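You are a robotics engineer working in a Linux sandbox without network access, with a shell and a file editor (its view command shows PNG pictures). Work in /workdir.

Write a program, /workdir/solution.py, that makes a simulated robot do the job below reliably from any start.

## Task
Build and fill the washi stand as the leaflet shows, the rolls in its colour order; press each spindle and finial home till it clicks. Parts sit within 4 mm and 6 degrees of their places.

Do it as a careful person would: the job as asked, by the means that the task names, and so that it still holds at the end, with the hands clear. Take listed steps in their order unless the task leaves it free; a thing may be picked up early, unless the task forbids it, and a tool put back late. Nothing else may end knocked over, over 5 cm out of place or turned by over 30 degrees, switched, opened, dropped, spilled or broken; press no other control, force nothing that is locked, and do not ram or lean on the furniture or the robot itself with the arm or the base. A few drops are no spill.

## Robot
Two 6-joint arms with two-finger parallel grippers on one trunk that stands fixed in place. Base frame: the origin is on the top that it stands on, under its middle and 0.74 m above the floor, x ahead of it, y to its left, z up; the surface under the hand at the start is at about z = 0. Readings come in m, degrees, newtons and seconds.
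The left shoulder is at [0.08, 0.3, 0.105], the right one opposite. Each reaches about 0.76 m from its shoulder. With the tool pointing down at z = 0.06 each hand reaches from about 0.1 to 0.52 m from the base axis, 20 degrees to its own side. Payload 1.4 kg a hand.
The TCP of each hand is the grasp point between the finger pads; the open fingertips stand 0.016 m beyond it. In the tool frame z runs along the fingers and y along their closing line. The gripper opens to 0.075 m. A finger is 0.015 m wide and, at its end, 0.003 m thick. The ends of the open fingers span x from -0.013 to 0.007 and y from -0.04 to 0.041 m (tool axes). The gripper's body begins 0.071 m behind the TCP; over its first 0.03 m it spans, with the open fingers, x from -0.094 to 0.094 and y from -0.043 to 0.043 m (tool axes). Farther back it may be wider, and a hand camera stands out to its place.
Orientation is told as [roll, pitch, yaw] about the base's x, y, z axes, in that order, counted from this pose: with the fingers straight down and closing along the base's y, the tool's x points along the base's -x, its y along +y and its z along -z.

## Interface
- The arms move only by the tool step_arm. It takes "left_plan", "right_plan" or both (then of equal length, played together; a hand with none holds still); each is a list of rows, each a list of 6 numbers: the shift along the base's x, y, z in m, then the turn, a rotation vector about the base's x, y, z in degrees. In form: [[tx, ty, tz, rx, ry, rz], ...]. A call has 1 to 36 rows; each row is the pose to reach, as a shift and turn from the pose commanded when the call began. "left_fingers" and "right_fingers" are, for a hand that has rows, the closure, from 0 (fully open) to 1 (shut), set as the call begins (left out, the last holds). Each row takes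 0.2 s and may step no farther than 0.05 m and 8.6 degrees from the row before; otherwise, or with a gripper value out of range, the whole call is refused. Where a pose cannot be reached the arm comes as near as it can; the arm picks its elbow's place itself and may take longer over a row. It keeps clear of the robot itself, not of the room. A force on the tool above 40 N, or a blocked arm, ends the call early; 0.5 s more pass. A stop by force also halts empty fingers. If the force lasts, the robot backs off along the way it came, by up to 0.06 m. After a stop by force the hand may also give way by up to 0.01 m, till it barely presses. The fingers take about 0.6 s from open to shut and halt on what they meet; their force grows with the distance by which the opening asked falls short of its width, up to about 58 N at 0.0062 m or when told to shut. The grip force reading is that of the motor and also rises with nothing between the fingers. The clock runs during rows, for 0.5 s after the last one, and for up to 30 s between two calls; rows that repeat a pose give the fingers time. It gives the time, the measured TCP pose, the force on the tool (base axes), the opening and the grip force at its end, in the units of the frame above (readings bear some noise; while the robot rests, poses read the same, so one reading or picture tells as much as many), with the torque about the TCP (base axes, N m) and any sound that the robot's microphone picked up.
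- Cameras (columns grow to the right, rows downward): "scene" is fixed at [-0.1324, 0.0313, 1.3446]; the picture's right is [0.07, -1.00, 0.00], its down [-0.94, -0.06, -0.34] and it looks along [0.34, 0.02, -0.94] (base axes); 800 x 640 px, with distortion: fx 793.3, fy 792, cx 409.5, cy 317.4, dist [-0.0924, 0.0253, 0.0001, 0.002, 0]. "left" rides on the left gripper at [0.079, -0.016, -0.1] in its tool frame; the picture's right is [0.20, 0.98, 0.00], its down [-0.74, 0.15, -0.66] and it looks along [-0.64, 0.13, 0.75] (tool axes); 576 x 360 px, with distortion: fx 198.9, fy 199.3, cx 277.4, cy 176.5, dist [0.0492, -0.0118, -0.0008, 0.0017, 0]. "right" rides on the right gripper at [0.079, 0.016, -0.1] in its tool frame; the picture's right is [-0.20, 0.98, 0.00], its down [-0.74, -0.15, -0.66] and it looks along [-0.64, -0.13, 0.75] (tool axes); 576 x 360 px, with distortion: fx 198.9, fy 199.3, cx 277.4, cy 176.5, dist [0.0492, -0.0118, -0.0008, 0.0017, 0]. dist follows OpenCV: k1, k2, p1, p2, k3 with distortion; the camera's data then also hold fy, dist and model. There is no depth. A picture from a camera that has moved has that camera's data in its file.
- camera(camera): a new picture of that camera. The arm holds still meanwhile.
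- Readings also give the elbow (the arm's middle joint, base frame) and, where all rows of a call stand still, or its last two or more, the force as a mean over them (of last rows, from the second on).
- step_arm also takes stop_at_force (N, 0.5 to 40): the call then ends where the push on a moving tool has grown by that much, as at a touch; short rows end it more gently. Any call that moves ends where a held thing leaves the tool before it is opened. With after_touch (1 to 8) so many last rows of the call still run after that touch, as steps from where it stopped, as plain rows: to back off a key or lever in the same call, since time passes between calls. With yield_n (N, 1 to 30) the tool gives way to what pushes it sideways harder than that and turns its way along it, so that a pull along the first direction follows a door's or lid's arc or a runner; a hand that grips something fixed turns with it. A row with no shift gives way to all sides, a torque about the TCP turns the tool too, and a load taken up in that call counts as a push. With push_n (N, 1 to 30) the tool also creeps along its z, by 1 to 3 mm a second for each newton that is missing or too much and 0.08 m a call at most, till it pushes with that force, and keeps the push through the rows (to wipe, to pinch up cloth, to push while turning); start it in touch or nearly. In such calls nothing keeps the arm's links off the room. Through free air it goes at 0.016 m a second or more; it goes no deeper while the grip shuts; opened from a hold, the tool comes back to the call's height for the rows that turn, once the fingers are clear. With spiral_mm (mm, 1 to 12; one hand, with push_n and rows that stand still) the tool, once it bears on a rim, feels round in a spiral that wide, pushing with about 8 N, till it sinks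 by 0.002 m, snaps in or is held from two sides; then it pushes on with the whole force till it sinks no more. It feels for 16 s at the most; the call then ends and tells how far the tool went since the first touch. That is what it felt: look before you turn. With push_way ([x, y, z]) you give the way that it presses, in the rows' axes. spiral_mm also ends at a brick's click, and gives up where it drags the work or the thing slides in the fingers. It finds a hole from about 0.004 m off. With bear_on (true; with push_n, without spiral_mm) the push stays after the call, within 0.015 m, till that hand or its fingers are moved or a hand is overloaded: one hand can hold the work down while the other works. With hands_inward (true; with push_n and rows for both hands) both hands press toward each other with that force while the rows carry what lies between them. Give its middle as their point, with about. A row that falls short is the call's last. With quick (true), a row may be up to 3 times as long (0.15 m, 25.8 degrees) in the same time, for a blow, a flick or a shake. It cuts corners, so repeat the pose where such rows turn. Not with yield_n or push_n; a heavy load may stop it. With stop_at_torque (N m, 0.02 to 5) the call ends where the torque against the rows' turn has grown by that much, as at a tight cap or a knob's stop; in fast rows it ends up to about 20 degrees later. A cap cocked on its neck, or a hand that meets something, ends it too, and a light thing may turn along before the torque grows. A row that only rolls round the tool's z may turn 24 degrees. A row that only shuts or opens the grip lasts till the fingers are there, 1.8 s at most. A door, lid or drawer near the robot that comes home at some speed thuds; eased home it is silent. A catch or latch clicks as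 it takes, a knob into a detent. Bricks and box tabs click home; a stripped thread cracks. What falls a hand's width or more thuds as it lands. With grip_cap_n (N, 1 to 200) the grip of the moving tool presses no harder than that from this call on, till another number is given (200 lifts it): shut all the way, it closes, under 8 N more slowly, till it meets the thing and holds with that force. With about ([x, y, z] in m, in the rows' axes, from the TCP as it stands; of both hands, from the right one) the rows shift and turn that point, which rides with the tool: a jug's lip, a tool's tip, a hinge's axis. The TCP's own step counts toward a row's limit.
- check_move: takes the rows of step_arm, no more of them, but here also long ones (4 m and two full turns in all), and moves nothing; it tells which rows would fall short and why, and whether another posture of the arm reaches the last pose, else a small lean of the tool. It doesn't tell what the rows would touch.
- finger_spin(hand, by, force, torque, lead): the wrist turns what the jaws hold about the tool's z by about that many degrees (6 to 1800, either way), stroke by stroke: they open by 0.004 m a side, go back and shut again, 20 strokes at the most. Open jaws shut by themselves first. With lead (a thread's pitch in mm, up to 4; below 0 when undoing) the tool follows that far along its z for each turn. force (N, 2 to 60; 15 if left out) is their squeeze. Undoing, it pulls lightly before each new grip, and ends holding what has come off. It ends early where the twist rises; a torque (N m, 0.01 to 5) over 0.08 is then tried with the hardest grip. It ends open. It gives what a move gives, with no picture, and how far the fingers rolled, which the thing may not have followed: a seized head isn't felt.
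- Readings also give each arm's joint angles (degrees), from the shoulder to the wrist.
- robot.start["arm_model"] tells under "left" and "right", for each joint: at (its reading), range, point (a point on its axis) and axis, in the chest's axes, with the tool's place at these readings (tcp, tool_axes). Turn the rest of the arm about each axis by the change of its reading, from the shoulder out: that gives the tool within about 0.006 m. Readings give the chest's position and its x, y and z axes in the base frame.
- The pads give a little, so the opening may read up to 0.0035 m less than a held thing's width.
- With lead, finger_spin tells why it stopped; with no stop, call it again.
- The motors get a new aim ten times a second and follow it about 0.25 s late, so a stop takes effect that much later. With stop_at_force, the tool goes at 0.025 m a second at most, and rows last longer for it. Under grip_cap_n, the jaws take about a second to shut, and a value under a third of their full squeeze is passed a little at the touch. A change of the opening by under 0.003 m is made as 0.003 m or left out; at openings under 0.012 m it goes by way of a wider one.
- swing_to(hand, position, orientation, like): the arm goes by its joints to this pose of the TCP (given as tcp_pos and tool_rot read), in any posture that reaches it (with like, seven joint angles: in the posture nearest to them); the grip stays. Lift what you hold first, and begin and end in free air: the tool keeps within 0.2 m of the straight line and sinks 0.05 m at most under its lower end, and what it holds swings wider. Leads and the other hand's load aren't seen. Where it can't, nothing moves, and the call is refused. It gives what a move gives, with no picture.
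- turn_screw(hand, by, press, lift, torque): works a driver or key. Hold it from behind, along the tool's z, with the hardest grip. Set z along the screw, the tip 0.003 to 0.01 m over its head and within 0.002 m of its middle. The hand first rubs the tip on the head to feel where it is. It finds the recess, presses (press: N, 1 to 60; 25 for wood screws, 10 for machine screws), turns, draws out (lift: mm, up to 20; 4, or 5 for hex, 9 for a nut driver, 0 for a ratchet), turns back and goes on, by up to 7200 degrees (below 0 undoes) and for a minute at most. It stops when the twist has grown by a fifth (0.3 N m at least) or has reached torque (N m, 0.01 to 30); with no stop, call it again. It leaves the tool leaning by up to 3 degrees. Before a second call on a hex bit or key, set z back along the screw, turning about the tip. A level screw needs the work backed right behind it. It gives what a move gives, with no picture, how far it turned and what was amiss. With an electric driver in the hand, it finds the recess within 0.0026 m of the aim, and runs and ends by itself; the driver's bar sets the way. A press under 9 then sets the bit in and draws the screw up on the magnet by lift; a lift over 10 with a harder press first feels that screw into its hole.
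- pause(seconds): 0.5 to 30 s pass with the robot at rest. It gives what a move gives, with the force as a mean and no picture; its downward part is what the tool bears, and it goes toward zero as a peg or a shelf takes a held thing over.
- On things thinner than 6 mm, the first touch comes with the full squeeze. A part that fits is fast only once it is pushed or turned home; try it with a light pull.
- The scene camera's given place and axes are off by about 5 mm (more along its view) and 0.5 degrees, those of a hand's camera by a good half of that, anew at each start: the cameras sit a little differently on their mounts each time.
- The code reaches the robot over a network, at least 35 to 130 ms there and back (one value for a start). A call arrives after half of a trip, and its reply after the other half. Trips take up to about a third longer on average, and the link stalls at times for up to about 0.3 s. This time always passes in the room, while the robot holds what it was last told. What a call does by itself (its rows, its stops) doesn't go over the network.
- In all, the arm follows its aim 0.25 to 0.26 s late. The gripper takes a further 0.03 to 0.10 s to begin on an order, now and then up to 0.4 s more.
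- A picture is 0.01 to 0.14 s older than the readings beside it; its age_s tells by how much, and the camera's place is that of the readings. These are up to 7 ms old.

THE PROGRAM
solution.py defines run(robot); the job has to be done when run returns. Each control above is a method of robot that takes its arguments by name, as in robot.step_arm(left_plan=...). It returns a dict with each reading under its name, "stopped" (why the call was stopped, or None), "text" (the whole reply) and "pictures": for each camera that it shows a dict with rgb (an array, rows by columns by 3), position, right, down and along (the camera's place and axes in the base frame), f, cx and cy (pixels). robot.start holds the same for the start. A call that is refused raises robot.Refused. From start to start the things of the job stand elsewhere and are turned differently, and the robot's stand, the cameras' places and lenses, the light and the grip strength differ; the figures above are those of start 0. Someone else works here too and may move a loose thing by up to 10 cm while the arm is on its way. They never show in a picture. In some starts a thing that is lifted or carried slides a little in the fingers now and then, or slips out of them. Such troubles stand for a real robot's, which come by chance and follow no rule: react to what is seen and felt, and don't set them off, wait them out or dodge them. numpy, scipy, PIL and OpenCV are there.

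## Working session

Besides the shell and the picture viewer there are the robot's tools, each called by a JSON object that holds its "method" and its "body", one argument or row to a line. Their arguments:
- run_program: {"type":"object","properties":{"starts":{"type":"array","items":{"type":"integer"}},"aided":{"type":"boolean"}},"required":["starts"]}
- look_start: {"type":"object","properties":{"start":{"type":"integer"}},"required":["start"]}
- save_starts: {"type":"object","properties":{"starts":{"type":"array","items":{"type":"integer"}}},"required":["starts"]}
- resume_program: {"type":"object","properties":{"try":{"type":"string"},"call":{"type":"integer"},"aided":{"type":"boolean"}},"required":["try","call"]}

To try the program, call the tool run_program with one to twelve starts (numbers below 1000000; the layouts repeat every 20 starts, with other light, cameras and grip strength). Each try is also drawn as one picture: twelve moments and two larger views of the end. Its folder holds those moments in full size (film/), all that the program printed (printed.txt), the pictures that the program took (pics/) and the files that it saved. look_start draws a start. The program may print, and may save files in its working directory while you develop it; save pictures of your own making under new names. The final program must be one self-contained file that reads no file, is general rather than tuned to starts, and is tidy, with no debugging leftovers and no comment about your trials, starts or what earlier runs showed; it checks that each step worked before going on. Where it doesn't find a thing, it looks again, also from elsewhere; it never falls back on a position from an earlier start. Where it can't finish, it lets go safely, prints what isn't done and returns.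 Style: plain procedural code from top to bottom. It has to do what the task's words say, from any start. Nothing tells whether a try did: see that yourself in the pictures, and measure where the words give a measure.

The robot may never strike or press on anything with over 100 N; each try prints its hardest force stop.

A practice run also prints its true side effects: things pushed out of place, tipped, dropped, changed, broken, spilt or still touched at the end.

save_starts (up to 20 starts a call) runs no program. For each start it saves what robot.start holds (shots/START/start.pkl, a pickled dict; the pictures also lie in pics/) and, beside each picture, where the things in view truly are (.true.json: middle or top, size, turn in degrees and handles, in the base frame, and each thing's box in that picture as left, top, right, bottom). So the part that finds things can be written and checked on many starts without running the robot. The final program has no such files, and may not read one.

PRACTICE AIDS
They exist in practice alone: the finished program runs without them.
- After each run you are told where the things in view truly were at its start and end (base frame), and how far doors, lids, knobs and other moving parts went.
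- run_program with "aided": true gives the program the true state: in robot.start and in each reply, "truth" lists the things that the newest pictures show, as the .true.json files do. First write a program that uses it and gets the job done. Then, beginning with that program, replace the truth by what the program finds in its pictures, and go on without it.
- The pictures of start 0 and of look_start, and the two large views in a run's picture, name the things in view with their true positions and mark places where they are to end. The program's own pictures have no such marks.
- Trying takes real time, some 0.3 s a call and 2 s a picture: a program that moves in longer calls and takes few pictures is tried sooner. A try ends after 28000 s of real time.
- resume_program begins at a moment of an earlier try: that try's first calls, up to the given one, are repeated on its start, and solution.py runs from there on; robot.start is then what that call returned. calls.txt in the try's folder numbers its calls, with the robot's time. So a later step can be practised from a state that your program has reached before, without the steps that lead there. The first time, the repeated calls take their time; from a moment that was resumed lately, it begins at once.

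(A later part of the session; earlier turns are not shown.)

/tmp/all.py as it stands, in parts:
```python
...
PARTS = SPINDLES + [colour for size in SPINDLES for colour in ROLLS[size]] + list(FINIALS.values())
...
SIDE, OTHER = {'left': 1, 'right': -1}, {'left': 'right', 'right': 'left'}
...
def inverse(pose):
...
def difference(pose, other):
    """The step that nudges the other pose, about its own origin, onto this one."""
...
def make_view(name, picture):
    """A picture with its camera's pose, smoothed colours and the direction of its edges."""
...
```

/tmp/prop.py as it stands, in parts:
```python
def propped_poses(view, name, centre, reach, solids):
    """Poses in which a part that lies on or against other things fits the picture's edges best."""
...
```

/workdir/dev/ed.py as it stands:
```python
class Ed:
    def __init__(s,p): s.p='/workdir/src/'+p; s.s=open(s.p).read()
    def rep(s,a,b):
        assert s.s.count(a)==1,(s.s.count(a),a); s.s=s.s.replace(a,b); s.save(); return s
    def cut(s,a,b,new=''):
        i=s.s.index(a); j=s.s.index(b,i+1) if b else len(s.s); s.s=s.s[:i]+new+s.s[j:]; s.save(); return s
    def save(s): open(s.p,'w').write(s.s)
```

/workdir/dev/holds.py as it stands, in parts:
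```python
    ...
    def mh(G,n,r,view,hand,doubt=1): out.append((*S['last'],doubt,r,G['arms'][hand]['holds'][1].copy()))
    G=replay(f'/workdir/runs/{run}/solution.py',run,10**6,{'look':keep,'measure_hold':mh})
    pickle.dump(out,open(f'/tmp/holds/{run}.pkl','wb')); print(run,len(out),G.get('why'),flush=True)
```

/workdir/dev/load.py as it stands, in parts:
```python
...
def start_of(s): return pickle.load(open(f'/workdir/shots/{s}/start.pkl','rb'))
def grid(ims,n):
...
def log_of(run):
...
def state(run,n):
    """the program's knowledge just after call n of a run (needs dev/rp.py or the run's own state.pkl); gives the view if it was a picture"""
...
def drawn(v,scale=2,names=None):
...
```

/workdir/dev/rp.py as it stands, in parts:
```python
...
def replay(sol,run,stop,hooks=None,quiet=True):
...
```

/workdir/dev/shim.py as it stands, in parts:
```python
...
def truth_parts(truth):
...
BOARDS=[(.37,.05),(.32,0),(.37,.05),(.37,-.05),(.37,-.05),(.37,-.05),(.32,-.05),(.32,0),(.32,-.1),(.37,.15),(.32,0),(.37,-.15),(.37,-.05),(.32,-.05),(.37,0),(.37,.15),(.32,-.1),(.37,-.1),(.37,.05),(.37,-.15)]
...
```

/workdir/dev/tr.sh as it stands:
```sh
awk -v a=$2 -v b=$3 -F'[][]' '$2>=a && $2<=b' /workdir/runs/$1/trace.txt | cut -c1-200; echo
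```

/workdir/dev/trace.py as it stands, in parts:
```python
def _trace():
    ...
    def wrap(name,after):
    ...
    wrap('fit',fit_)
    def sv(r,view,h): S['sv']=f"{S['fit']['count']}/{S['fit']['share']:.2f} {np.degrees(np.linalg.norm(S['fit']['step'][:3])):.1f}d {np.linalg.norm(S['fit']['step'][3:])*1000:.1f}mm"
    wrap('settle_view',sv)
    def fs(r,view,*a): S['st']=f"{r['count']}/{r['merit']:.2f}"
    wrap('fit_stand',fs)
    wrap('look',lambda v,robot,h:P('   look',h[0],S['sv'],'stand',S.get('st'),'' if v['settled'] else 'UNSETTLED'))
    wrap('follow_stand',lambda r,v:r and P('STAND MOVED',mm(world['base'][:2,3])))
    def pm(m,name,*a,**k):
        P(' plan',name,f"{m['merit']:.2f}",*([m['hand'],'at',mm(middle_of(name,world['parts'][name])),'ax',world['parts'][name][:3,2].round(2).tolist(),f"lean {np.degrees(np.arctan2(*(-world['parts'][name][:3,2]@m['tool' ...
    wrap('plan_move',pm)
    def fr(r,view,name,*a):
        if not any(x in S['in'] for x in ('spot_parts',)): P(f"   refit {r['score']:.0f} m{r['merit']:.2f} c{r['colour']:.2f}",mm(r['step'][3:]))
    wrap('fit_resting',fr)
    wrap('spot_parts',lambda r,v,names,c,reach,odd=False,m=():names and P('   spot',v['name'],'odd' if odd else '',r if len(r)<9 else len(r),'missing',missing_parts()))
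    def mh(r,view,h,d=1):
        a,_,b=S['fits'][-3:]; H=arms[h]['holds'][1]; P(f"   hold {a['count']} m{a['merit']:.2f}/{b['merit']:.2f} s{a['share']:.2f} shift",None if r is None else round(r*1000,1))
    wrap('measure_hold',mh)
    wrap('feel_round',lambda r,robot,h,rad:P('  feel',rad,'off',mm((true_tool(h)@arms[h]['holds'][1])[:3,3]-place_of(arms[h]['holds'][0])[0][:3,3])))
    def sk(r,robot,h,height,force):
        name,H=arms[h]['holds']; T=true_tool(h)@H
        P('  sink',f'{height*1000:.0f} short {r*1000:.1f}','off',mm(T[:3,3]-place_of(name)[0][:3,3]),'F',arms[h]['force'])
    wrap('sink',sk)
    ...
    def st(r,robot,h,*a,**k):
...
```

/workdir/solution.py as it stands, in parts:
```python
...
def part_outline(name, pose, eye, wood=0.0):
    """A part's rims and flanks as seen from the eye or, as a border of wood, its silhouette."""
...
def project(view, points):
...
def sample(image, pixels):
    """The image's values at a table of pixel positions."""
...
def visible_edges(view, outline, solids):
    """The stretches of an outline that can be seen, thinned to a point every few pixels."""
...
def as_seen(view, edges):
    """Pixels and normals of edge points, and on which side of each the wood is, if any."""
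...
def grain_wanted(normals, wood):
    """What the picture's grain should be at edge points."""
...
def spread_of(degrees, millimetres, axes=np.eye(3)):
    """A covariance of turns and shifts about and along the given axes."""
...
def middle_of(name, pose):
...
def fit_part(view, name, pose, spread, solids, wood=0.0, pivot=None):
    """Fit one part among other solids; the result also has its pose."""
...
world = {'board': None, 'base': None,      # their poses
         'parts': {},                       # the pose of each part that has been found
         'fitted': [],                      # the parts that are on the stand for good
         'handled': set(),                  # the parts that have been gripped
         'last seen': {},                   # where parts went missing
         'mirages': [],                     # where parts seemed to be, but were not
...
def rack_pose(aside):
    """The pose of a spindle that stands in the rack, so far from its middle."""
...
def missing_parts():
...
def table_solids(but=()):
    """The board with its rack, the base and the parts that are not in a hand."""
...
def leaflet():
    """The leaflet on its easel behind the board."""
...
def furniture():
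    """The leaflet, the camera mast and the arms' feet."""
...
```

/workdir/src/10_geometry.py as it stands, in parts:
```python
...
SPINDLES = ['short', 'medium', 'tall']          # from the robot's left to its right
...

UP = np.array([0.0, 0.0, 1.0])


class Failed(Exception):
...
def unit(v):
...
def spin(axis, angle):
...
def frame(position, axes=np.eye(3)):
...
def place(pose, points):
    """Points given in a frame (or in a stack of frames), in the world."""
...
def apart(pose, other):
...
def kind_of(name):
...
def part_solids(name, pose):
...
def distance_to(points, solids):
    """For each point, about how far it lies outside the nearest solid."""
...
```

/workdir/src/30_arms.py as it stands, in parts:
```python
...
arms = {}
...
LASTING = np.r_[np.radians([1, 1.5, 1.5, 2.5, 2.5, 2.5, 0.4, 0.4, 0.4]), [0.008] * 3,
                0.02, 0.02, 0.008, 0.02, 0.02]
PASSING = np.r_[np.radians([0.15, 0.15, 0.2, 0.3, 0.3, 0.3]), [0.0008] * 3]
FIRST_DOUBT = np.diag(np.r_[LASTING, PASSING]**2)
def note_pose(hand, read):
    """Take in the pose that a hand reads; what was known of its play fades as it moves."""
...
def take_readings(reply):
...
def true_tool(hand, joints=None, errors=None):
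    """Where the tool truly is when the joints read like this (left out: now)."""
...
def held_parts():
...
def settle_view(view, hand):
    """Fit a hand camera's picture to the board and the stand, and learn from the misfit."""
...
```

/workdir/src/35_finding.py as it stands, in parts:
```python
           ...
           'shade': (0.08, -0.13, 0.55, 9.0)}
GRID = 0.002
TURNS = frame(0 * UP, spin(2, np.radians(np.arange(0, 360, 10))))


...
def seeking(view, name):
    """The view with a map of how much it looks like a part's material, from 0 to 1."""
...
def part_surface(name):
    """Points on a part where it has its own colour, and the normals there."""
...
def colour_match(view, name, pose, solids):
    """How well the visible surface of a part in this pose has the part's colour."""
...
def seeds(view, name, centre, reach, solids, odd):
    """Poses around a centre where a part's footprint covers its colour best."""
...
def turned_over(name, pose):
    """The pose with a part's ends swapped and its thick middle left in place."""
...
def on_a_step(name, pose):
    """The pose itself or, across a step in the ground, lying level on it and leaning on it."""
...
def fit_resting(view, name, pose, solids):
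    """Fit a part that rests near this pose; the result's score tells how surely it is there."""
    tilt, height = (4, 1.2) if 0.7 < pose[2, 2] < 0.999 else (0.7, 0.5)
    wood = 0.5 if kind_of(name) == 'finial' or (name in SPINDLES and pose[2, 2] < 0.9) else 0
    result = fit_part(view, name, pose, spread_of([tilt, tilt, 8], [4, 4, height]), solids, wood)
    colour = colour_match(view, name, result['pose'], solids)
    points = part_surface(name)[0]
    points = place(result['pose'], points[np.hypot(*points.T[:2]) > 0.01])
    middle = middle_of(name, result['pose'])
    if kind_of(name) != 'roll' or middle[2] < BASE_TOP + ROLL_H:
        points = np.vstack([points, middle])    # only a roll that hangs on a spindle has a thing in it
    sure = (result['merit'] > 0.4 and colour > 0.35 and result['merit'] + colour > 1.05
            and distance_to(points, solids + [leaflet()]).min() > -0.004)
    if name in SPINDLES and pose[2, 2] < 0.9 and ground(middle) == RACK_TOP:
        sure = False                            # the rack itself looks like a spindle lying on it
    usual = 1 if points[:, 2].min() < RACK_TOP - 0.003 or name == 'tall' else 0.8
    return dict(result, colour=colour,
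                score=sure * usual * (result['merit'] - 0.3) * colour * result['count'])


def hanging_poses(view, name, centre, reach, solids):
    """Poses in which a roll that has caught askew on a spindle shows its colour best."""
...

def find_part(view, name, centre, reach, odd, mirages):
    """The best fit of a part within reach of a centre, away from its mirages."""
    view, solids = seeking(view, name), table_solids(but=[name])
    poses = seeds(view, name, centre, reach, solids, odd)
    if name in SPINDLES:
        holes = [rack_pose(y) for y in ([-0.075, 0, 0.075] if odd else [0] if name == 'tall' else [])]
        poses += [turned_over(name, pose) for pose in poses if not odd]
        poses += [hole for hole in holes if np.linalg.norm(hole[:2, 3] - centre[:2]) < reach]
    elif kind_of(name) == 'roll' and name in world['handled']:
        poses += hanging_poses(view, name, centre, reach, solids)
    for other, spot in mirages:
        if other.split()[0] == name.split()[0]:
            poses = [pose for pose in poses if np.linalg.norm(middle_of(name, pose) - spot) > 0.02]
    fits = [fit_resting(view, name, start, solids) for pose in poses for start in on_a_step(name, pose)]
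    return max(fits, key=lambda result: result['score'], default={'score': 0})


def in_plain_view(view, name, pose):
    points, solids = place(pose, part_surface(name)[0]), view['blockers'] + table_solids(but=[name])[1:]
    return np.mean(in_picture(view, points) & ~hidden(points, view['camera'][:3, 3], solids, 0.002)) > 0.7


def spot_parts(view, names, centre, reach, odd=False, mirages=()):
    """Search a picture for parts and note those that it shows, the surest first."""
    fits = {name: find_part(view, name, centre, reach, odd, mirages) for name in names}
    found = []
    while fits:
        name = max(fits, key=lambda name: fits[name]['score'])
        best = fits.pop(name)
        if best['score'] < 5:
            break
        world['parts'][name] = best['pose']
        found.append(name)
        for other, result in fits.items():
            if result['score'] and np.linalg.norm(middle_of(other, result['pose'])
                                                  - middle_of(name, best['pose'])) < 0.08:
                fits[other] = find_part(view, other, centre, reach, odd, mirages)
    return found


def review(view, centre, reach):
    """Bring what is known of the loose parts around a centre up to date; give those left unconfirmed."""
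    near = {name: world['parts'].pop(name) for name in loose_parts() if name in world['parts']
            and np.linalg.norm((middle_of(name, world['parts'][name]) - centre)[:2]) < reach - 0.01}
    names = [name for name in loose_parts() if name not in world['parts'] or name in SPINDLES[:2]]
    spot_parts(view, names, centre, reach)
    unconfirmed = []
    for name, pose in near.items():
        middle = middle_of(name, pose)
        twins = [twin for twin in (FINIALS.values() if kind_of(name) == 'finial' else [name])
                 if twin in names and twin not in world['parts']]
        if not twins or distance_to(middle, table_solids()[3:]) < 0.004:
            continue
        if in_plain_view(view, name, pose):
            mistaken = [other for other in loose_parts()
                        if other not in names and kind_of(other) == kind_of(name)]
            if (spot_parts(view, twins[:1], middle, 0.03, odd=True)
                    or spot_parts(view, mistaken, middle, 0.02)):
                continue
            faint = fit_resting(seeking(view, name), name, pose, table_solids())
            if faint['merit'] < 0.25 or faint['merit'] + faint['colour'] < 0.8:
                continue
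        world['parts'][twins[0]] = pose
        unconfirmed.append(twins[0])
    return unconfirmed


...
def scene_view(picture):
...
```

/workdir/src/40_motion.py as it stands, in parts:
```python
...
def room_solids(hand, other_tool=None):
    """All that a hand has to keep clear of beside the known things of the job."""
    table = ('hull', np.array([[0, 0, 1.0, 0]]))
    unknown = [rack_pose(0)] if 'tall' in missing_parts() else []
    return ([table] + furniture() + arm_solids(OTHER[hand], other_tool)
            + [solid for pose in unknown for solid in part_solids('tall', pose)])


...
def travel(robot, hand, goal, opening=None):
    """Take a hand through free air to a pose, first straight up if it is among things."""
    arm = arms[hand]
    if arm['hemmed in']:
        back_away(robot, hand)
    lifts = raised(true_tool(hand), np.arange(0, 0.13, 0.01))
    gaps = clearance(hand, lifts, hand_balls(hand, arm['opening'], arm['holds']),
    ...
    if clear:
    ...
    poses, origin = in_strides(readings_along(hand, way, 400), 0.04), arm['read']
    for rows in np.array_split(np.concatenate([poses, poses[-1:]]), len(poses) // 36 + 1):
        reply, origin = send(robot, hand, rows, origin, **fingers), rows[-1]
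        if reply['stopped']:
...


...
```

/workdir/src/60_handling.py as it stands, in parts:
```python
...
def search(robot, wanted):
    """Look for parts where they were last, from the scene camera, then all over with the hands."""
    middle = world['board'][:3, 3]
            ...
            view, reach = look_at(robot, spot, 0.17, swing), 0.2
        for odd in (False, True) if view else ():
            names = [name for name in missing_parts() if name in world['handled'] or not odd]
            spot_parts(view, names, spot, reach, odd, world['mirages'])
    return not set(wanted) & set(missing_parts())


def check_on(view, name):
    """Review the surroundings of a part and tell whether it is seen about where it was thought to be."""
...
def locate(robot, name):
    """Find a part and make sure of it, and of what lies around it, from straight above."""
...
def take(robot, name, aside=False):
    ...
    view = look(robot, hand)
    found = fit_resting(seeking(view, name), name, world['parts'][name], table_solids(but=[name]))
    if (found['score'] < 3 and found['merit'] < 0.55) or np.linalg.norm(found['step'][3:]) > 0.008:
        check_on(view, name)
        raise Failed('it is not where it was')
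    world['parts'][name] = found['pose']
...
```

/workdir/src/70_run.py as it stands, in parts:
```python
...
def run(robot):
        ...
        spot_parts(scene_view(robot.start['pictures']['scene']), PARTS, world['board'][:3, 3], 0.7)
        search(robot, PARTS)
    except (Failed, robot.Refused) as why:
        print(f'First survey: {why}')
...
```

```bash
cd /workdir; export OMP_NUM_THREADS=1 OPENBLAS_NUM_THREADS=1; cat > /tmp/ed1.py <<'E'
exec(open('/workdir/dev/ed.py').read())
e=Ed('35_finding.py')
e.rep("""GRID = 0.002
""","""GRID = 0.002
USUAL, ODD, PROPPED = range(3)                  # how a part lies: as at first, otherwise, on other things
""")
e.cut("def find_part(","def in_plain_view(",'''def propped_poses(view, name, centre, reach, solids):
    """Poses in which a part that lies on or against other things fits the picture's edges best."""
    eye, grain = view['camera'][:3, 3], cv2.GaussianBlur(view['grain'], (0, 0), 1.2)
    spots = [middle_of(name, pose) for pose in seeds(view, name, centre, reach, solids, False)]
    spots += [rack_pose(y)[:3, 3] for y in np.linspace(-0.1, 0.1, 5) if name in SPINDLES]
    shifts = np.mgrid[-8:9, -8:9, 0:1].reshape(3, -1).T * 0.003
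    slants = [frame(0 * UP, spin(2, heading) @ spin(1, slant)) @ frame(-middle_of(name, np.eye(4)))
              for heading in np.radians(np.arange(0, 360, 15))
              for slant in ((1.3, 1.57, 1.84) if name in SPINDLES else (0.2, 0.5, 0.9))]
    poses = []
    for spot in spots:
        spot, tries = spot + (eye - spot) * (0.03 - spot[2]) / (eye - spot)[2], []
        for pose in frame(spot) @ slants if np.linalg.norm((spot - centre)[:2]) < reach + 0.03 else ():
            edges = visible_edges(view, part_outline(name, pose, eye)[::2], part_solids(name, pose))
            if len(edges) > 20:
                seen = sample(grain, project(view, edges[:, 0] + shifts[:, None])).reshape(len(shifts), -1)
                merit = seen @ grain_wanted(*as_seen(view, edges)[1:]).ravel() / len(edges)
                tries.append((merit.max(), frame(shifts[merit.argmax()]) @ pose))
        poses += [pose for _, pose in sorted(tries, key=lambda pair: -pair[0])[:3]]
    return poses


def fit_propped(view, name, pose, solids):
    """Fit a part that may lean any way, and slide it along the line of sight till it just touches."""
    result = fit_part(view, name, pose, spread_of(8, [3, 3, 5]), solids)
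    sight = unit(view['camera'][:3, 3] - middle_of(name, result['pose']))
    slides = frame(np.outer(np.linspace(-0.007, 0.007, 15), sight))
    clear = distance_to(place(slides @ result['pose'], part_surface(name)[0]),
                        solids + [TABLE, leaflet()]).min(1) > -0.001
    slide = slides[clear.argmax() if clear.any() and not clear[0] else 7]
    colour = colour_match(view, name, result['pose'], solids)
    sure = result['merit'] > 0.52 and result['share'] > 0.62 and colour > 0.6 and clear.any() and not clear[0]
    return dict(result, pose=slide @ result['pose'], motion=slide @ result['motion'], colour=colour,
                score=sure * (result['merit'] - 0.3) * colour * result['count'])


def find_part(view, name, centre, reach, lie, mirages):
    """The best fit of a part within reach of a centre, away from its mirages."""
    view, solids = seeking(view, name), table_solids(but=[name])
    if lie == PROPPED:
        poses = propped_poses(view, name, centre, reach, solids)
    else:
        poses = seeds(view, name, centre, reach, solids, lie == ODD)
        if name in SPINDLES:
            holes = [rack_pose(y) for y in ([-0.075, 0, 0.075] if lie == ODD else [0] * (name == 'tall'))]
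            poses += [turned_over(name, pose) for pose in poses if lie == USUAL]
            poses += [hole for hole in holes if np.linalg.norm(hole[:2, 3] - centre[:2]) < reach]
        elif kind_of(name) == 'roll' and name in world['handled']:
            poses += hanging_poses(view, name, centre, reach, solids)
        poses = [start for pose in poses for start in on_a_step(name, pose)]
    for other, spot in mirages:
        if other.split()[0] == name.split()[0]:
            poses = [pose for pose in poses if np.linalg.norm(middle_of(name, pose) - spot) > 0.02]
    fits = [(fit_propped if lie == PROPPED else fit_resting)(view, name, pose, solids) for pose in poses]
    return max(fits, key=lambda result: result['score'], default={'score': 0})


''')
e.rep("def spot_parts(view, names, centre, reach, odd=False, mirages=()):","def spot_parts(view, names, centre, reach, lie=USUAL, mirages=()):")
e.rep("{name: find_part(view, name, centre, reach, odd, mirages) for name in names}","{name: find_part(view, name, centre, reach, lie, mirages) for name in names}")
e.rep("find_part(view, other, centre, reach, odd, mirages)","find_part(view, other, centre, reach, lie, mirages)")
e.rep("""            if (spot_parts(view, twins[:1], middle, 0.03, odd=True)
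                    or spot_parts(view, mistaken, middle, 0.02)):
""","""            if (spot_parts(view, twins[:1], middle, 0.03, ODD) or spot_parts(view, mistaken, middle, 0.02)
                    or spot_parts(view, twins[:1], middle, 0.01, PROPPED)):
""")
e=Ed('40_motion.py')
e.rep("""    table = ('hull', np.array([[0, 0, 1.0, 0]]))
    unknown = [rack_pose(0)] if 'tall' in missing_parts() else []
    return ([table] + furniture()""","""    # Till it has been gripped, the tall spindle may be in the rack, wherever else it seemed to be.
    racked = 'tall' in world['parts'] and apart(world['parts']['tall'], rack_pose(0)) < 0.015
    unknown = [] if racked or 'tall' in world['handled'] else [rack_pose(0)]
    return ([TABLE] + furniture()""")
e=Ed('10_geometry.py')
e.rep("""UP = np.array([0.0, 0.0, 1.0])
""","""UP = np.array([0.0, 0.0, 1.0])
TABLE = ('hull', np.array([[0, 0, 1.0, 0]]))                # as a solid
""")
e=Ed('60_handling.py')
e.rep("""        for odd in (False, True) if view else ():
            names = [name for name in missing_parts() if name in world['handled'] or not odd]
            spot_parts(view, names, spot, reach, odd, world['mirages'])
""","""        for lie in () if not view else (USUAL, ODD) if view['name'] == 'scene' else (USUAL, ODD, PROPPED):
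            names = [name for name in missing_parts() if lie == USUAL or name in world['handled'] or swing]
            spot_parts(view, names, spot, reach, lie, world['mirages'])
""")
e.rep("""    found = fit_resting(seeking(view, name), name, world['parts'][name], table_solids(but=[name]))
    if (found['score'] < 3 and found['merit'] < 0.55) or np.linalg.norm(found['step'][3:]) > 0.008:
        check_on(view, name)
""","""    for refit in (fit_resting, fit_propped):
        found = refit(seeking(view, name), name, world['parts'][name], table_solids(but=[name]))
        if (found['score'] > 3 or found['merit'] > 0.55) and np.linalg.norm(found['step'][3:]) < 0.008:
            break
    else:
        check_on(view, name)
""")
E
python3 /tmp/ed1.py; sed -n '/^def distance_to/,/^def hidden/p' src/10_geometry.py; (python3 dev/rp.py runs/038_start1030/solution.py 038_start1030 420 &  python3 dev/rp.py runs/038_start72/solution.py 038_start72 420; wait)
```

```text
def distance_to(points, solids):
    """For each point, about how far it lies outside the nearest solid."""
    nearest = np.full(points.shape[:-1], 1.0)
    for solid in solids:
        if solid[0] == 'hull':
            nearest = np.minimum(nearest, (points @ solid[1][:, :3].T + solid[1][:, 3]).max(-1))
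            continue
        _, pose, sections, _ = solid
        local = (points - pose[:3, 3]) @ pose[:3, :3]
        out = np.hypot(local[..., 0], local[..., 1])
        for z0, z1, r0, r1 in sections:
            if z1 - z0 > 0.002:
                across, along = out - max(r0, r1), np.abs(local[..., 2] - (z0 + z1) / 2) - (z1 - z0) / 2
                nearest = np.minimum(nearest, np.where((across > 0) & (along > 0), np.hypot(across, along),
                                                       np.maximum(across, along)))
    return nearest


def hidden(points, eye, solids, grow):
end
end
```

```bash
cd /workdir; export OMP_NUM_THREADS=1 OPENBLAS_NUM_THREADS=1; cat > /tmp/e3.py <<'E'
exec(open('/workdir/dev/load.py').read())
import itertools
run=sys.argv[1]
S=pickle.load(open(f'/tmp/state_{run}.pkl','rb')); k=0; names=itertools.cycle(['short','medium','finial 1','tall','white','black','orange','medium','finial 2','yellow','red'])
TS=table_solids
def table_solids(but=()): return TS()
for n in [n for n in sorted(S) if n>8 and S[n][0] and S[n][0]['name']!='scene']:
    v=state(run,n)
    if held_parts() or missing_parts(): continue
    spot=v['tool'][:3,3]+v['tool'][:3,2]*0.12
    for name in (next(names),next(names)):
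        t=time.process_time(); r=find_part(v,name,spot,0.2,PROPPED,[]); k+=1
        if r['score']>0: print(n,name,r['count'],f"sc{r['score']:.0f} m{r['merit']:.2f} s{r['share']:.2f} c{r['colour']:.2f}",middle_of(name,r['pose']),r['pose'][:3,2],flush=True)
print(run,k,'searches',time.process_time())
E
python3 /tmp/e3.py 038_start1030 > /tmp/p1.txt 2>&1 & python3 /tmp/e3.py 038_start72 > /tmp/p2.txt 2>&1; wait; cat /tmp/p1.txt /tmp/p2.txt
```

```text
172 medium 52 sc11 m0.58 s0.73 c0.75 [ 0.41 -0.06  0.04] [ 0.12 -0.98 -0.13]
179 black 133 sc56 m0.91 s0.91 c0.69 [ 0.23 -0.24  0.01] [-0.03  0.02  1.  ]
253 yellow 93 sc44 m0.82 s0.70 c0.90 [0.33 0.37 0.03] [0.04 0.25 0.97]
301 finial 2 52 sc10 m0.62 s0.67 c0.61 [0.19 0.04 0.03] [-0.84  0.03  0.54]
038_start1030 84 searches 171.751577869
231 white 58 sc18 m0.74 s0.76 c0.71 [ 0.52 -0.33  0.02] [0.63 0.01 0.78]
235 orange 137 sc77 m0.94 s0.89 c0.87 [ 0.41 -0.4   0.01] [-0.05 -0.25  0.97]
255 yellow 119 sc69 m0.94 s0.91 c0.91 [0.25 0.12 0.01] [-0.02 -0.01  1.  ]
280 finial 1 52 sc11 m0.62 s0.63 c0.65 [ 0.24 -0.01  0.02] [-0.87  0.02  0.5 ]
038_start72 82 searches 178.984883367
```

```bash
cd /workdir; export OMP_NUM_THREADS=1 OPENBLAS_NUM_THREADS=1; cat > /tmp/ed1.py <<'E'
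exec(open('/workdir/dev/ed.py').read())
e=Ed('35_finding.py')
e.rep("""    sure = result['merit'] > 0.52 and result['share'] > 0.62 and colour > 0.6 and clear.any() and not clear[0]
""","""    sure = (result['count'] > 70 and result['merit'] > 0.52 and result['share'] > 0.62 and colour > 0.6
            and clear.any() and not clear[0])
""")
e.rep("slide = slides[clear.argmax() if clear.any() and not clear[0] else 7]","slide = slides[clear.argmax() or 7]")
e.rep("            and clear.any() and not clear[0])","            and clear.argmax() > 0)")
E
python3 /tmp/ed1.py; cat > dev/scores.py <<'E'
"""scores of true and false finds in the first scene pictures"""
exec(open('/workdir/dev/load.py').read())
import os
TR={}
for s in sorted(int(x) for x in os.listdir('/workdir/shots')):
    T=truth_parts(json.load(open(f'/workdir/shots/{s}/pics/000_scene.true.json')))
    if len(T)>len(TR.get(s%20,{})): TR[s%20]=T
FP=find_part; last={}
def find_part(view,name,*a):
    last[name]=FP(view,name,*a); return last[name]
def one(s,st):
    world.update({'board':None,'base':None,'parts':{},'fitted':[],'handled':set(),'last seen':{},'mirages':[],'bad grips':[],'grey':{}}); world.pop('scene camera',None); arms.clear()
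    take_readings(st); v=scene_view(st['pictures']['scene']); err=world['board'][:2,3]-BOARDS[s%20]
    spot_parts(v,PARTS,world['board'][:3,3],0.7)
    for n,P in world['parts'].items():
        c=middle_of(n,P)[:2]-err; r=last[n]
        d=min([np.linalg.norm(middle_of(m,Q)[:2]-c) for m,Q in TR[s%20].items() if m.split()[0]==n.split()[0]] or [-1])
        print(json.dumps([s,n,round(d*1000),round(float(r['score']),1),round(float(r['merit']),2),round(float(r['colour']),2),int(r['count']),round(float(r['share']),2),c.round(2).tolist()]),flush=True)
for s in eval(sys.argv[1]):
    if isinstance(s,int): one(s,start_of(s))
    else: one(int(s.split('start')[1]),pickle.load(open(f'/workdir/runs/{s}/log.pkl','rb'))[2])
E
python3 dev/scores.py "['038_start%d'%s for s in (1004,1030,1051,1131,1135,1139,1119,1019,1015,99,1111)]+[1081,1069,1099,1107,1109,1129,1149,1029]" > /tmp/p1.txt 2>&1 & python3 dev/scores.py "[1055,1095,1146,1118,1035,1009,1083,1079,1071,1072]+list(range(1000,1004))+list(range(1005,1009))" > /tmp/p2.txt 2>&1; wait; cat /tmp/p1.txt /tmp/p2.txt | python3 -c "
import sys,json,numpy as np
R=[json.loads(l) for l in sys.stdin if l.startswith('[')]
for r in R:
    if r[2]>18 or r[2]<0: print('FALSE',r)
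T=np.array([r[3:8] for r in R if 0<=r[2]<=18]); print(len(T)); print(np.percentile(T,[2,5,10,25,50],axis=0).round(2))
"
```

```text
FALSE [1004, 'green', 34, 6.2, 0.55, 0.54, 47, 0.53, [0.48, -0.23]]
FALSE [1030, 'yellow', 20, 23.6, 0.78, 0.93, 53, 0.89, [0.32, 0.34]]
FALSE [1019, 'tall', 624, 6.2, 0.4, 0.88, 68, 0.28, [-0.07, -0.45]]
FALSE [1081, 'short', 52, 5.2, 0.45, 0.97, 37, 0.54, [0.47, -0.0]]
467
[[ 6.83  0.56  0.57 17.    0.68]
 [ 9.1   0.64  0.65 22.3   0.72]
 [11.4   0.71  0.68 27.    0.77]
 [16.2   0.81  0.78 37.    0.85]
 [25.4   0.9   0.88 59.    0.93]]
```

```bash
cd /workdir; export OMP_NUM_THREADS=1 OPENBLAS_NUM_THREADS=1; cat > /tmp/ed1.py <<'E'
exec(open('/workdir/dev/ed.py').read())
e=Ed('40_motion.py')
e.rep("""    # Till it has been gripped, the tall spindle may be in the rack, wherever else it seemed to be.
    racked = 'tall' in world['parts'] and apart(world['parts']['tall'], rack_pose(0)) < 0.015
    unknown = [] if racked or 'tall' in world['handled'] else [rack_pose(0)]
""","""    unknown = [rack_pose(0)] if 'tall' in missing_parts() else []
""")
e=Ed('35_finding.py')
e.rep("""    sure = (result['merit'] > 0.4 and colour > 0.35 and result['merit'] + colour > 1.05
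""","""    sure = (result['merit'] > 0.4 and colour > 0.35 and result['merit'] + colour > 1.05
            and (result['share'] > 0.62 or view['name'] != 'scene')
""")
e=Ed('70_run.py')
e.rep("""        search(robot, PARTS)
""","""        locate(robot, 'tall')                   # it stands high, so its place must be sure from the first
        search(robot, PARTS)
""")
E
python3 /tmp/ed1.py; bash dev/tr.sh 038_start72 355 370; sed -n '/^def arm_chain/,/^def joint_room/p' src/10_geometry.py; python3 - <<'E'
exec(open('/workdir/dev/load.py').read())
L=log_of('038_start72')
for n in range(360,367): print(n,L[n][0],{k:(np.shape(v) if 'plan' in k else v) for k,v in L[n][1].items()}, L[n][2].get('left_joint angles'),L[n][2].get('right_joint angles'))
E
sed -n 364,367p runs/038_start72/calls.txt | cut -c1-300
```

```text
[355]    look r 408/0.78 0.8d 3.0mm stand 216/0.71 
[355]    spot right  ['purple'] missing []
[355]  plan purple 0.87 right at [  51.  -148.8    7.7] ax [0.0, -0.0, 1.0] lean -15 w43 o59 
[359]    look r 0/0.00 0.0d 0.0mm stand 0/0.00 UNSETTLED
[359]    refit 55 m0.88 c0.75 [-2.5  3.4  0.5]
[362]   gripped purple 0.0426 off [-0.1  0.1 -0.3]
[364]    look r 0/0.00 0.0d 0.0mm stand 0/0.00 UNSETTLED
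[364]    hold 139 m0.90/0.89 s0.90 shift 3.0
[364] !! purple: row 24 steps farther than a row can; nothing moved
[367]    look r 226/0.98 0.5d 2.9mm stand 15/0.57 
[367]    hold 141 m0.87/0.87 s0.91 shift 0.4
[367]    spot right  ['finial 1'] missing []

def arm_chain(hand, joints):
    """The tool's pose, and the shoulder, elbow and the two wrist points."""
    swing, shoulder, elbow, pitch, yaw, roll = np.moveaxis(joints, -1, 0)
    plane = spin(2, swing)
    points = [np.array([0.06, 0.3 * SIDE[hand], 0.105]) + 0.02 * plane[..., 0]]
    for length, slope in [(UPPER_ARM, shoulder), (FOREARM, shoulder + elbow - ELBOW_BEND),
                          (WRIST, shoulder + elbow + pitch)]:
        link = plane @ spin(1, slope)
        points.append(points[-1] + length * link[..., 2])
    axes = link @ spin(0, -yaw) @ spin(2, roll)
    tool = frame(points[-1] + HAND * axes[..., 2] + CRANK * axes[..., 0], axes)
    return tool, np.stack(points, -2)


def arm_joints(hand, tool):
    """Joint angles for a tool pose; the elbow comes out straight where it is too far."""
    x, z = tool[..., :3, 0], tool[..., :3, 2]
    wrist = tool[..., :3, 3] - HAND * z - CRANK * x - [0.06, 0.3 * SIDE[hand], 0.105]
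    swing = np.arctan2(wrist[..., 1], wrist[..., 0])
    plane = spin(2, swing)
    yaw = np.arcsin(np.clip((z * plane[..., 1]).sum(-1), -1, 1))
    slope = np.arctan2((z * plane[..., 0]).sum(-1), z[..., 2]) % (2 * np.pi)
    out = np.hypot(wrist[..., 0], wrist[..., 1]) - 0.02 - WRIST * np.sin(slope)
    up = wrist[..., 2] - WRIST * np.cos(slope)
    bend = np.arccos(np.clip((out**2 + up**2 - UPPER_ARM**2 - FOREARM**2)
                             / (2 * UPPER_ARM * FOREARM), -1, 1))
    shoulder = np.arctan2(out, up) - np.arctan2(FOREARM * np.sin(bend),
                                                UPPER_ARM + FOREARM * np.cos(bend))
    unrolled = (plane @ spin(1, slope))[..., 0]
    roll = np.arctan2((x * np.cross(z, unrolled)).sum(-1), (x * unrolled).sum(-1))
    elbow = bend + ELBOW_BEND
    return np.stack([swing, shoulder, elbow, slope - shoulder - elbow, yaw, roll], -1)


def joint_torques(hand, tool, point):
    """What each joint has to bring up for the tool to press down with 1 N at a point that it carries."""
    joints, local = arm_joints(hand, tool), inverse(tool) @ np.r_[point, 1]
    heights = np.stack([(arm_chain(hand, joints + 1e-5 * row)[0][..., 2, :] * local).sum(-1)
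                        for row in np.eye(7, 6, -1)], -1)
    return (heights[..., :1] - heights[..., 1:]) / 1e-5


def joint_room(joints):
360 step_arm {'right_plan': (3, 6)} [-17.4, -28.9, 0.0, 119.4, 71.9, 89.9, 0.2] [123.2, -8.5, 0.0, 135.9, 59.8, 100.8, -47.3]
361 step_arm {'right_plan': (2, 6)} [-17.4, -28.9, 0.0, 119.4, 71.9, 89.9, 0.2] [123.7, -6.0, 0.0, 138.6, 55.0, 101.0, -47.0]
362 step_arm {'right_plan': (1, 6), 'grip_cap_n': 18, 'right_fingers': 1.0} [-17.4, -28.9, 0.0, 119.4, 71.9, 89.8, 0.2] [123.6, -5.9, 0.0, 138.6, 55.0, 101.0, -46.9]
363 step_arm {'right_plan': (4, 6)} [-17.4, -28.9, 0.0, 119.4, 71.9, 89.8, 0.2] [123.3, -10.6, 0.0, 130.0, 68.4, 101.1, -47.2]
364 camera {'camera': 'right'} None None
365 step_arm {'right_plan': (19, 6)} [-17.5, -28.9, 0.0, 119.5, 71.9, 89.8, 0.2] [78.2, -19.8, 0.0, 96.3, 77.5, 88.7, 27.6]
366 step_arm {'right_plan': (19, 6)} [-17.5, -29.0, 0.0, 119.5, 71.9, 89.8, 0.2] [53.1, 46.6, 0.0, 55.7, 68.8, 75.5, 112.0]
364 587.2 s camera
365 596.9 s step_arm
366 601.3 s step_arm
367 601.4 s camera
```

```bash
cd /workdir; export OMP_NUM_THREADS=1 OPENBLAS_NUM_THREADS=1; python3 - <<'E'
exec(open('/workdir/dev/ed.py').read())
e=Ed('40_motion.py')
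e.rep("""    for rows in np.array_split(np.concatenate([poses, poses[-1:]]), len(poses) // 36 + 1):
""","""    calls = len(poses) // 22 + 1                # so that no call turns the hand by half a turn
    for rows in np.array_split(np.concatenate([poses, poses[-1:]]), calls):
""")
s=open('/workdir/dev/trace.py').read()
a=s.index("    def sv(r,view,h)"); b=s.index("    def fs(r,view")
s=s[:a]+'''    sv0=G['settle_view']
    def sv(view,h):
        before=true_tool(h); k=len(S.setdefault('fits',[])); r=sv0(view,h); b=max(S['fits'][k:],key=lambda f:f['share']); d=difference(true_tool(h),before)
        S['sv']=f"{b['count']}/{b['share']:.2f} {np.degrees(np.linalg.norm(d[:3])):.1f}d {np.linalg.norm(d[3:])*1000:.1f}mm"; S['fits']=S['fits'][-5:]
        return r
    G['settle_view']=sv
'''+s[b:]
s=s.replace("lambda r,v,names,c,reach,odd=False,m=():names and P('   spot',v['name'],'odd' if odd else '',","lambda r,v,names,c,reach,odd=0,m=():names and (r or not odd) and P('   spot',v['name'],['','odd','propped'][odd],")
s=s.replace("    wrap('fit_resting',fr)\n","    wrap('fit_resting',fr); wrap('fit_propped',fr)\n")
open('/workdir/dev/trace.py','w').write(s)
E
cat > /tmp/v1.py <<'E'
exec(open('/workdir/dev/load.py').read())
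run='038_start1019'
S=pickle.load(open(f'/tmp/state_{run}.pkl','rb')); L=log_of(run)
ims=[]
v=state(run,31); ims.append(drawn(v,1))
state(run,34); h='right'; v=make_view(h,L[35][2]['pictures'][h]); note_pose(h,v['camera']@inverse(arms[h]['given']))
F=fit
def fit(view,ea,p,sp):
    r=F(view,ea,p,sp); print(r['count'],r['share'],r['merit'],np.degrees(r['step'][:3]),r['step'][3:]*1000,np.degrees(np.sqrt(np.diag(sp)[:3])),np.sqrt(np.diag(sp)[3:])*1000); return r
settle_view(v,h); ims.append(drawn(v,1)); print(np.degrees(arms[h]['joints']), np.degrees(arms[h]['errors'][:9]), arms[h]['errors'][9:17]*1000)
fit=F
state(run,400);print(np.degrees(arms[h]['errors'][:9]), arms[h]['errors'][9:17]*1000)
print(np.degrees(arms['left']['errors'][:9]), arms['left']['errors'][9:17]*1000, world['board'][:3,3])
cv2.imwrite('/tmp/a.png',grid(ims,2))
E
python3 /tmp/v1.py
```

```text
264 0.3977272727272727 0.40258956 [ 0.02  0.4  -0.07] [-1.59 -1.2  -0.75] [0.37 0.51 0.33] [2.11 2.97 2.46]
262 0.41603053435114506 0.4148276 [ 0.11  0.07 -0.11] [-1.91 -1.16 -0.66] [0.89 1.25 0.81] [5.17 7.27 6.03]
[ 17.13  38.04  70.25  41.5   35.49 -35.42] [ 0.44  0.22  0.96  4.32 -1.51  0.95  0.05  0.08  0.02] [ 0.5   0.29 -5.71 29.11  0.42 -3.7  -3.73 -0.58]
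[ 0.31 -0.15  0.16  5.28 -1.38  0.87  0.1   0.01  0.04] [-0.79  0.34 -5.25 29.12  1.68 -8.71  7.04  0.14]
[-0.81  0.37 -0.75 -3.97  4.32  1.55  0.37 -0.03  0.05] [  0.94  -1.2   -0.82 -10.1   -4.68   3.03  19.68  25.33] [ 0.38 -0.15  0.  ]
```

View /tmp/a.png

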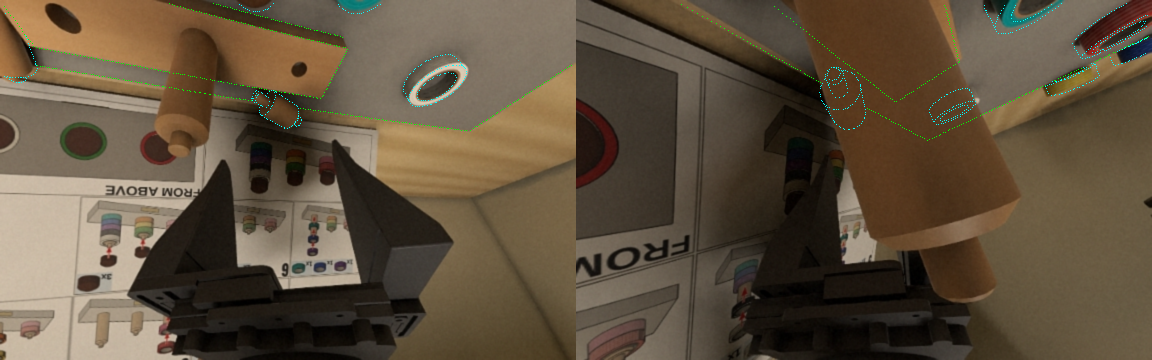

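```bash
cd /workdir; export OMP_NUM_THREADS=1 OPENBLAS_NUM_THREADS=1; cat > dev/poses.py <<'E'
"""for each look of a run: hand, joints read, tool found, what the picture told"""
import sys,pickle,copy,numpy as np
sys.path.insert(0,'/workdir/dev')
from rp import replay
for run in sys.argv[1:]:
    out=[]; fits=[]
    def kf(G,n,r,*a): fits.append(r)
    def sv(G,n,r,view,h):
        b=max(fits,key=lambda f:f['share']); fits.clear()
        a=G['arms'][h]; out.append(dict(n=n,h=h,joints=a['joints'].copy(),tool=view['tool'].copy(),told=b['told'],count=b['count'],share=b['share'],settled=view['settled'],holds=bool(a['holds']),board=G['world']['board'].copy()))
    def nv(G,n,r,*a): fits.clear()
    replay(f'/workdir/runs/{run}/solution.py',run,10**6,{'fit':kf,'settle_view':sv,'make_view':nv})
    pickle.dump(out,open(f'/tmp/poses_{run}.pkl','wb')); print(run,len(out),flush=True)
E
(python3 dev/poses.py 038_start72 038_start1135 038_start99 029_start156 029_start93 029_start75 029_start81 > /tmp/p1.txt 2>&1 & python3 dev/poses.py 038_start1030 038_start1051 038_start1015 029_start71 029_start74 029_start77 029_start80 > /tmp/p2.txt 2>&1; wait); cat /tmp/p1.txt /tmp/p2.txt
```

```text
Still running in the background as job /tmp/bash_jobs.1000/4828d7e1a66d (pid 14850).
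```

```bash
cd /workdir; export OMP_NUM_THREADS=1 OPENBLAS_NUM_THREADS=1; cat /tmp/p1.txt /tmp/p2.txt; cat > dev/prior.py <<'E'
exec(open('/workdir/dev/load.py').read())
D=[]
for p in sorted(glob.glob('/tmp/poses_*.pkl')):
    L=pickle.load(open(p,'rb'))
    for h in SIDE:
        X=[x for x in L if x['h']==h and x['settled'] and x['count']>150 and x['share']>0.55]
        if len(X)>8: D.append((p[11:-4],h,X))
N=len(LASTING)+len(PASSING)
def slopes_at(h,j,e):
    T=true_tool(h,j,e); return T,np.column_stack([difference(true_tool(h,j,e+1e-5*r),T) for r in np.eye(N)])/1e-5
# linearise once about a good fit
def chain(h,X,P0,lin=None):
    e=np.zeros(N); P=P0.copy(); last=X[0]['joints']; res=[]; ll=[]
    for k,x in enumerate(X):
        kept=np.ones(N); kept[len(LASTING):]=np.exp(-np.abs(x['joints']-last).max()/0.1-0.1); last=x['joints']
        e=e*kept; P=P*np.outer(kept,kept)+(1-kept**2)*np.diag(np.r_[LASTING,PASSING]**2)
        if lin is None: T,S=slopes_at(h,x['joints'],e); d=difference(x['tool'],T)
        else: S=x['S']; d=x['d']-S@(e-lin)
        R=np.linalg.inv(x['told']/2+np.linalg.inv(spread_of(0.5,3))); C=S@P@S.T+R; K=P@S.T@np.linalg.inv(C)
        e=e+K@d; P=P-K@C@K.T; res.append(d); ll.append(d@np.linalg.solve(C,d)+np.linalg.slogdet(C)[1])
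    return e,np.array(res),np.array(ll)
LIN=[]
for run,h,X in D:
    e=chain(h,X,FIRST_DOUBT)[0]; e[len(LASTING):]=0; LIN.append(e)
    for x in X: T,x['S']=slopes_at(h,x['joints'],e); x['d']=difference(x['tool'],T)
    bx=(X[0]['board'][:2,3]-BOARDS[int(run.split('start')[1])%20])*1000
    print(run.ljust(14),h[0],len(X),np.degrees(e[:6]).round(1),(e[9:12]*1000).round(),'foot-board',(e[12:15]*1000-[*bx,0]).round(),e[15:17].round(3))
pickle.dump((D,LIN),open('/tmp/prior.pkl','wb'))
E
python3 dev/prior.py
```

```text
038_start72 110
038_start1135 119
038_start99 116
029_start156 114
029_start93 109
029_start75 104
029_start81 108
038_start1030 112
038_start1051 117
038_start1015 105
029_start71 120
029_start74 112
029_start77 97
029_start80 108
029_start156   l 49 [ 0.7 -0.  -0.4 -2.9 -0.2  1.6] [-1. -0.  1.] foot-board [-20.  -3.   0.] [0.04 0.03]
029_start156   r 65 [ 0.2 -0.2  0.2  0.9 -0.7  1.4] [ 1.  1. -4.] foot-board [ 3. -1. -5.] [ 0.02 -0.01]
029_start71    l 32 [-0.3  0.  -0.5  0.3  1.   4.5] [-0.  1.  0.] foot-board [-2. -4.  0.] [0.03 0.  ]
029_start71    r 80 [-0.9 -0.1 -0.5 -1.1  2.1 -0.9] [ 1.  0. -4.] foot-board [-8.  1. -5.] [ 0.02 -0.01]
029_start74    l 58 [ 0.4  0.4 -0.7  2.3 -1.9 -2.1] [ 0. -1.  1.] foot-board [ 6.  6. -2.] [0.01 0.01]
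029_start74    r 51 [-0.3 -0.  -0.1  0.8 -0.9  1.9] [-0.  0. -3.] foot-board [-2.  1. -3.] [0.01 0.  ]
029_start75    l 75 [-0.1 -0.7  0.4 -2.   1.2 -3.3] [ 1. -0. -2.] foot-board [-8. -1. -1.] [0.02 0.  ]
029_start75    r 19 [-0.3  0.6 -0.7  0.6 -0.2 -0.8] [ 0.  1. -2.] foot-board [-3.  1. -1.] [0.02 0.  ]
029_start77    l 30 [ 0.9  0.3 -0.3  0.6 -2.5 -2.2] [ 1. -0.  1.] foot-board [1. 5. 2.] [0.02 0.  ]
029_start77    r 67 [ 0.2 -0.3 -0.7  2.  -1.5 -4.6] [ 1.  0. -2.] foot-board [ 3.  5. -7.] [ 0.01 -0.  ]
029_start80    l 60 [-0.2 -0.  -0.5  1.1  1.5  1. ] [-0. -1. -1.] foot-board [ 0. -3. -4.] [0.02 0.  ]
029_start80    r 41 [ 0.3  0.5 -0.4  0.6 -1.7 -1.7] [ 0.  1. -1.] foot-board [-1.  2.  0.] [ 0.03 -0.  ]
029_start81    l 43 [-0.8 -0.4 -0.1  2.7  1.7 -4.4] [ 0. -0. -2.] foot-board [10.  2. -5.] [0.02 0.  ]
029_start81    r 57 [ 0.1 -0.2 -0.1 -0.  -2.6 -3.1] [ 0.  1. -2.] foot-board [-5.  6. -2.] [0.01 0.01]
029_start93    l 41 [ 0.1 -0.2 -0.1  4.8 -2.  -0.3] [ 0. -0. -2.] foot-board [21.  5. -5.] [0.   0.01]
029_start93    r 58 [-1.2  0.3 -0.2  0.8  0.9  2.6] [ 0.  1. -4.] foot-board [-4.  1. -3.] [0.01 0.01]
038_start1015  l 79 [ 0.1 -0.4  0.1 -1.8  1.1 -3.8] [-0. -1. -2.] foot-board [-10.  -1.  -1.] [0.01 0.01]
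038_start1015  r 16 [-0.   0.6 -0.7  0.7 -0.2 -1. ] [ 0.  1. -3.] foot-board [-1. -0. -1.] [0.01 0.01]
038_start1030  l 56 [-0.5  0.5 -0.4 -1.2  1.2  0.2] [-0. -1. -1.] foot-board [-7.  0.  1.] [0.04 0.01]
038_start1030  r 50 [-0.8  0.2 -0.1  3.2  0.1 -1.2] [ 1.  1. -2.] foot-board [ 8.  2. -4.] [0.01 0.02]
038_start1051  l 32 [-0.   0.2 -0.8  0.5  1.   4.5] [ 1. -0.  0.] foot-board [-3. -4.  0.] [0.02 0.01]
038_start1051  r 77 [-0.8 -0.2 -0.4 -0.9  2.  -1.2] [-1.  0. -5.] foot-board [-8. -0. -6.] [ 0.01 -0.  ]
038_start1135  l 90 [ 0.  -0.6 -0.  -1.7  1.2 -3.6] [-0. -0. -1.] foot-board [-9. -1. -1.] [0.02 0.01]
038_start1135  r 19 [ 0.1  0.7  0.  -0.2 -0.1 -0.6] [-0.  0. -3.] foot-board [-1. -1.  2.] [0.02 0.  ]
038_start72    l 40 [-0.3  0.3 -0.6  0.   0.  -0.2] [ 0. -0. -2.] foot-board [-1.  3. -1.] [0.03 0.  ]
038_start72    r 62 [-0.6 -0.1 -0.3  3.1 -0.2  1. ] [ 1.  1. -3.] foot-board [ 7.  2. -6.] [0.02 0.01]
038_start99    l 29 [-0.9  0.3 -0.5 -4.   4.4  1.4] [ 1. -1. -1.] foot-board [-18.  -4.   4.] [-0.    0.02]
038_start99    r 83 [-0.1 -0.2  0.   5.5 -1.3  0.7] [ 0. -0. -3.] foot-board [20.  5. -6.] [0.02 0.01]
```

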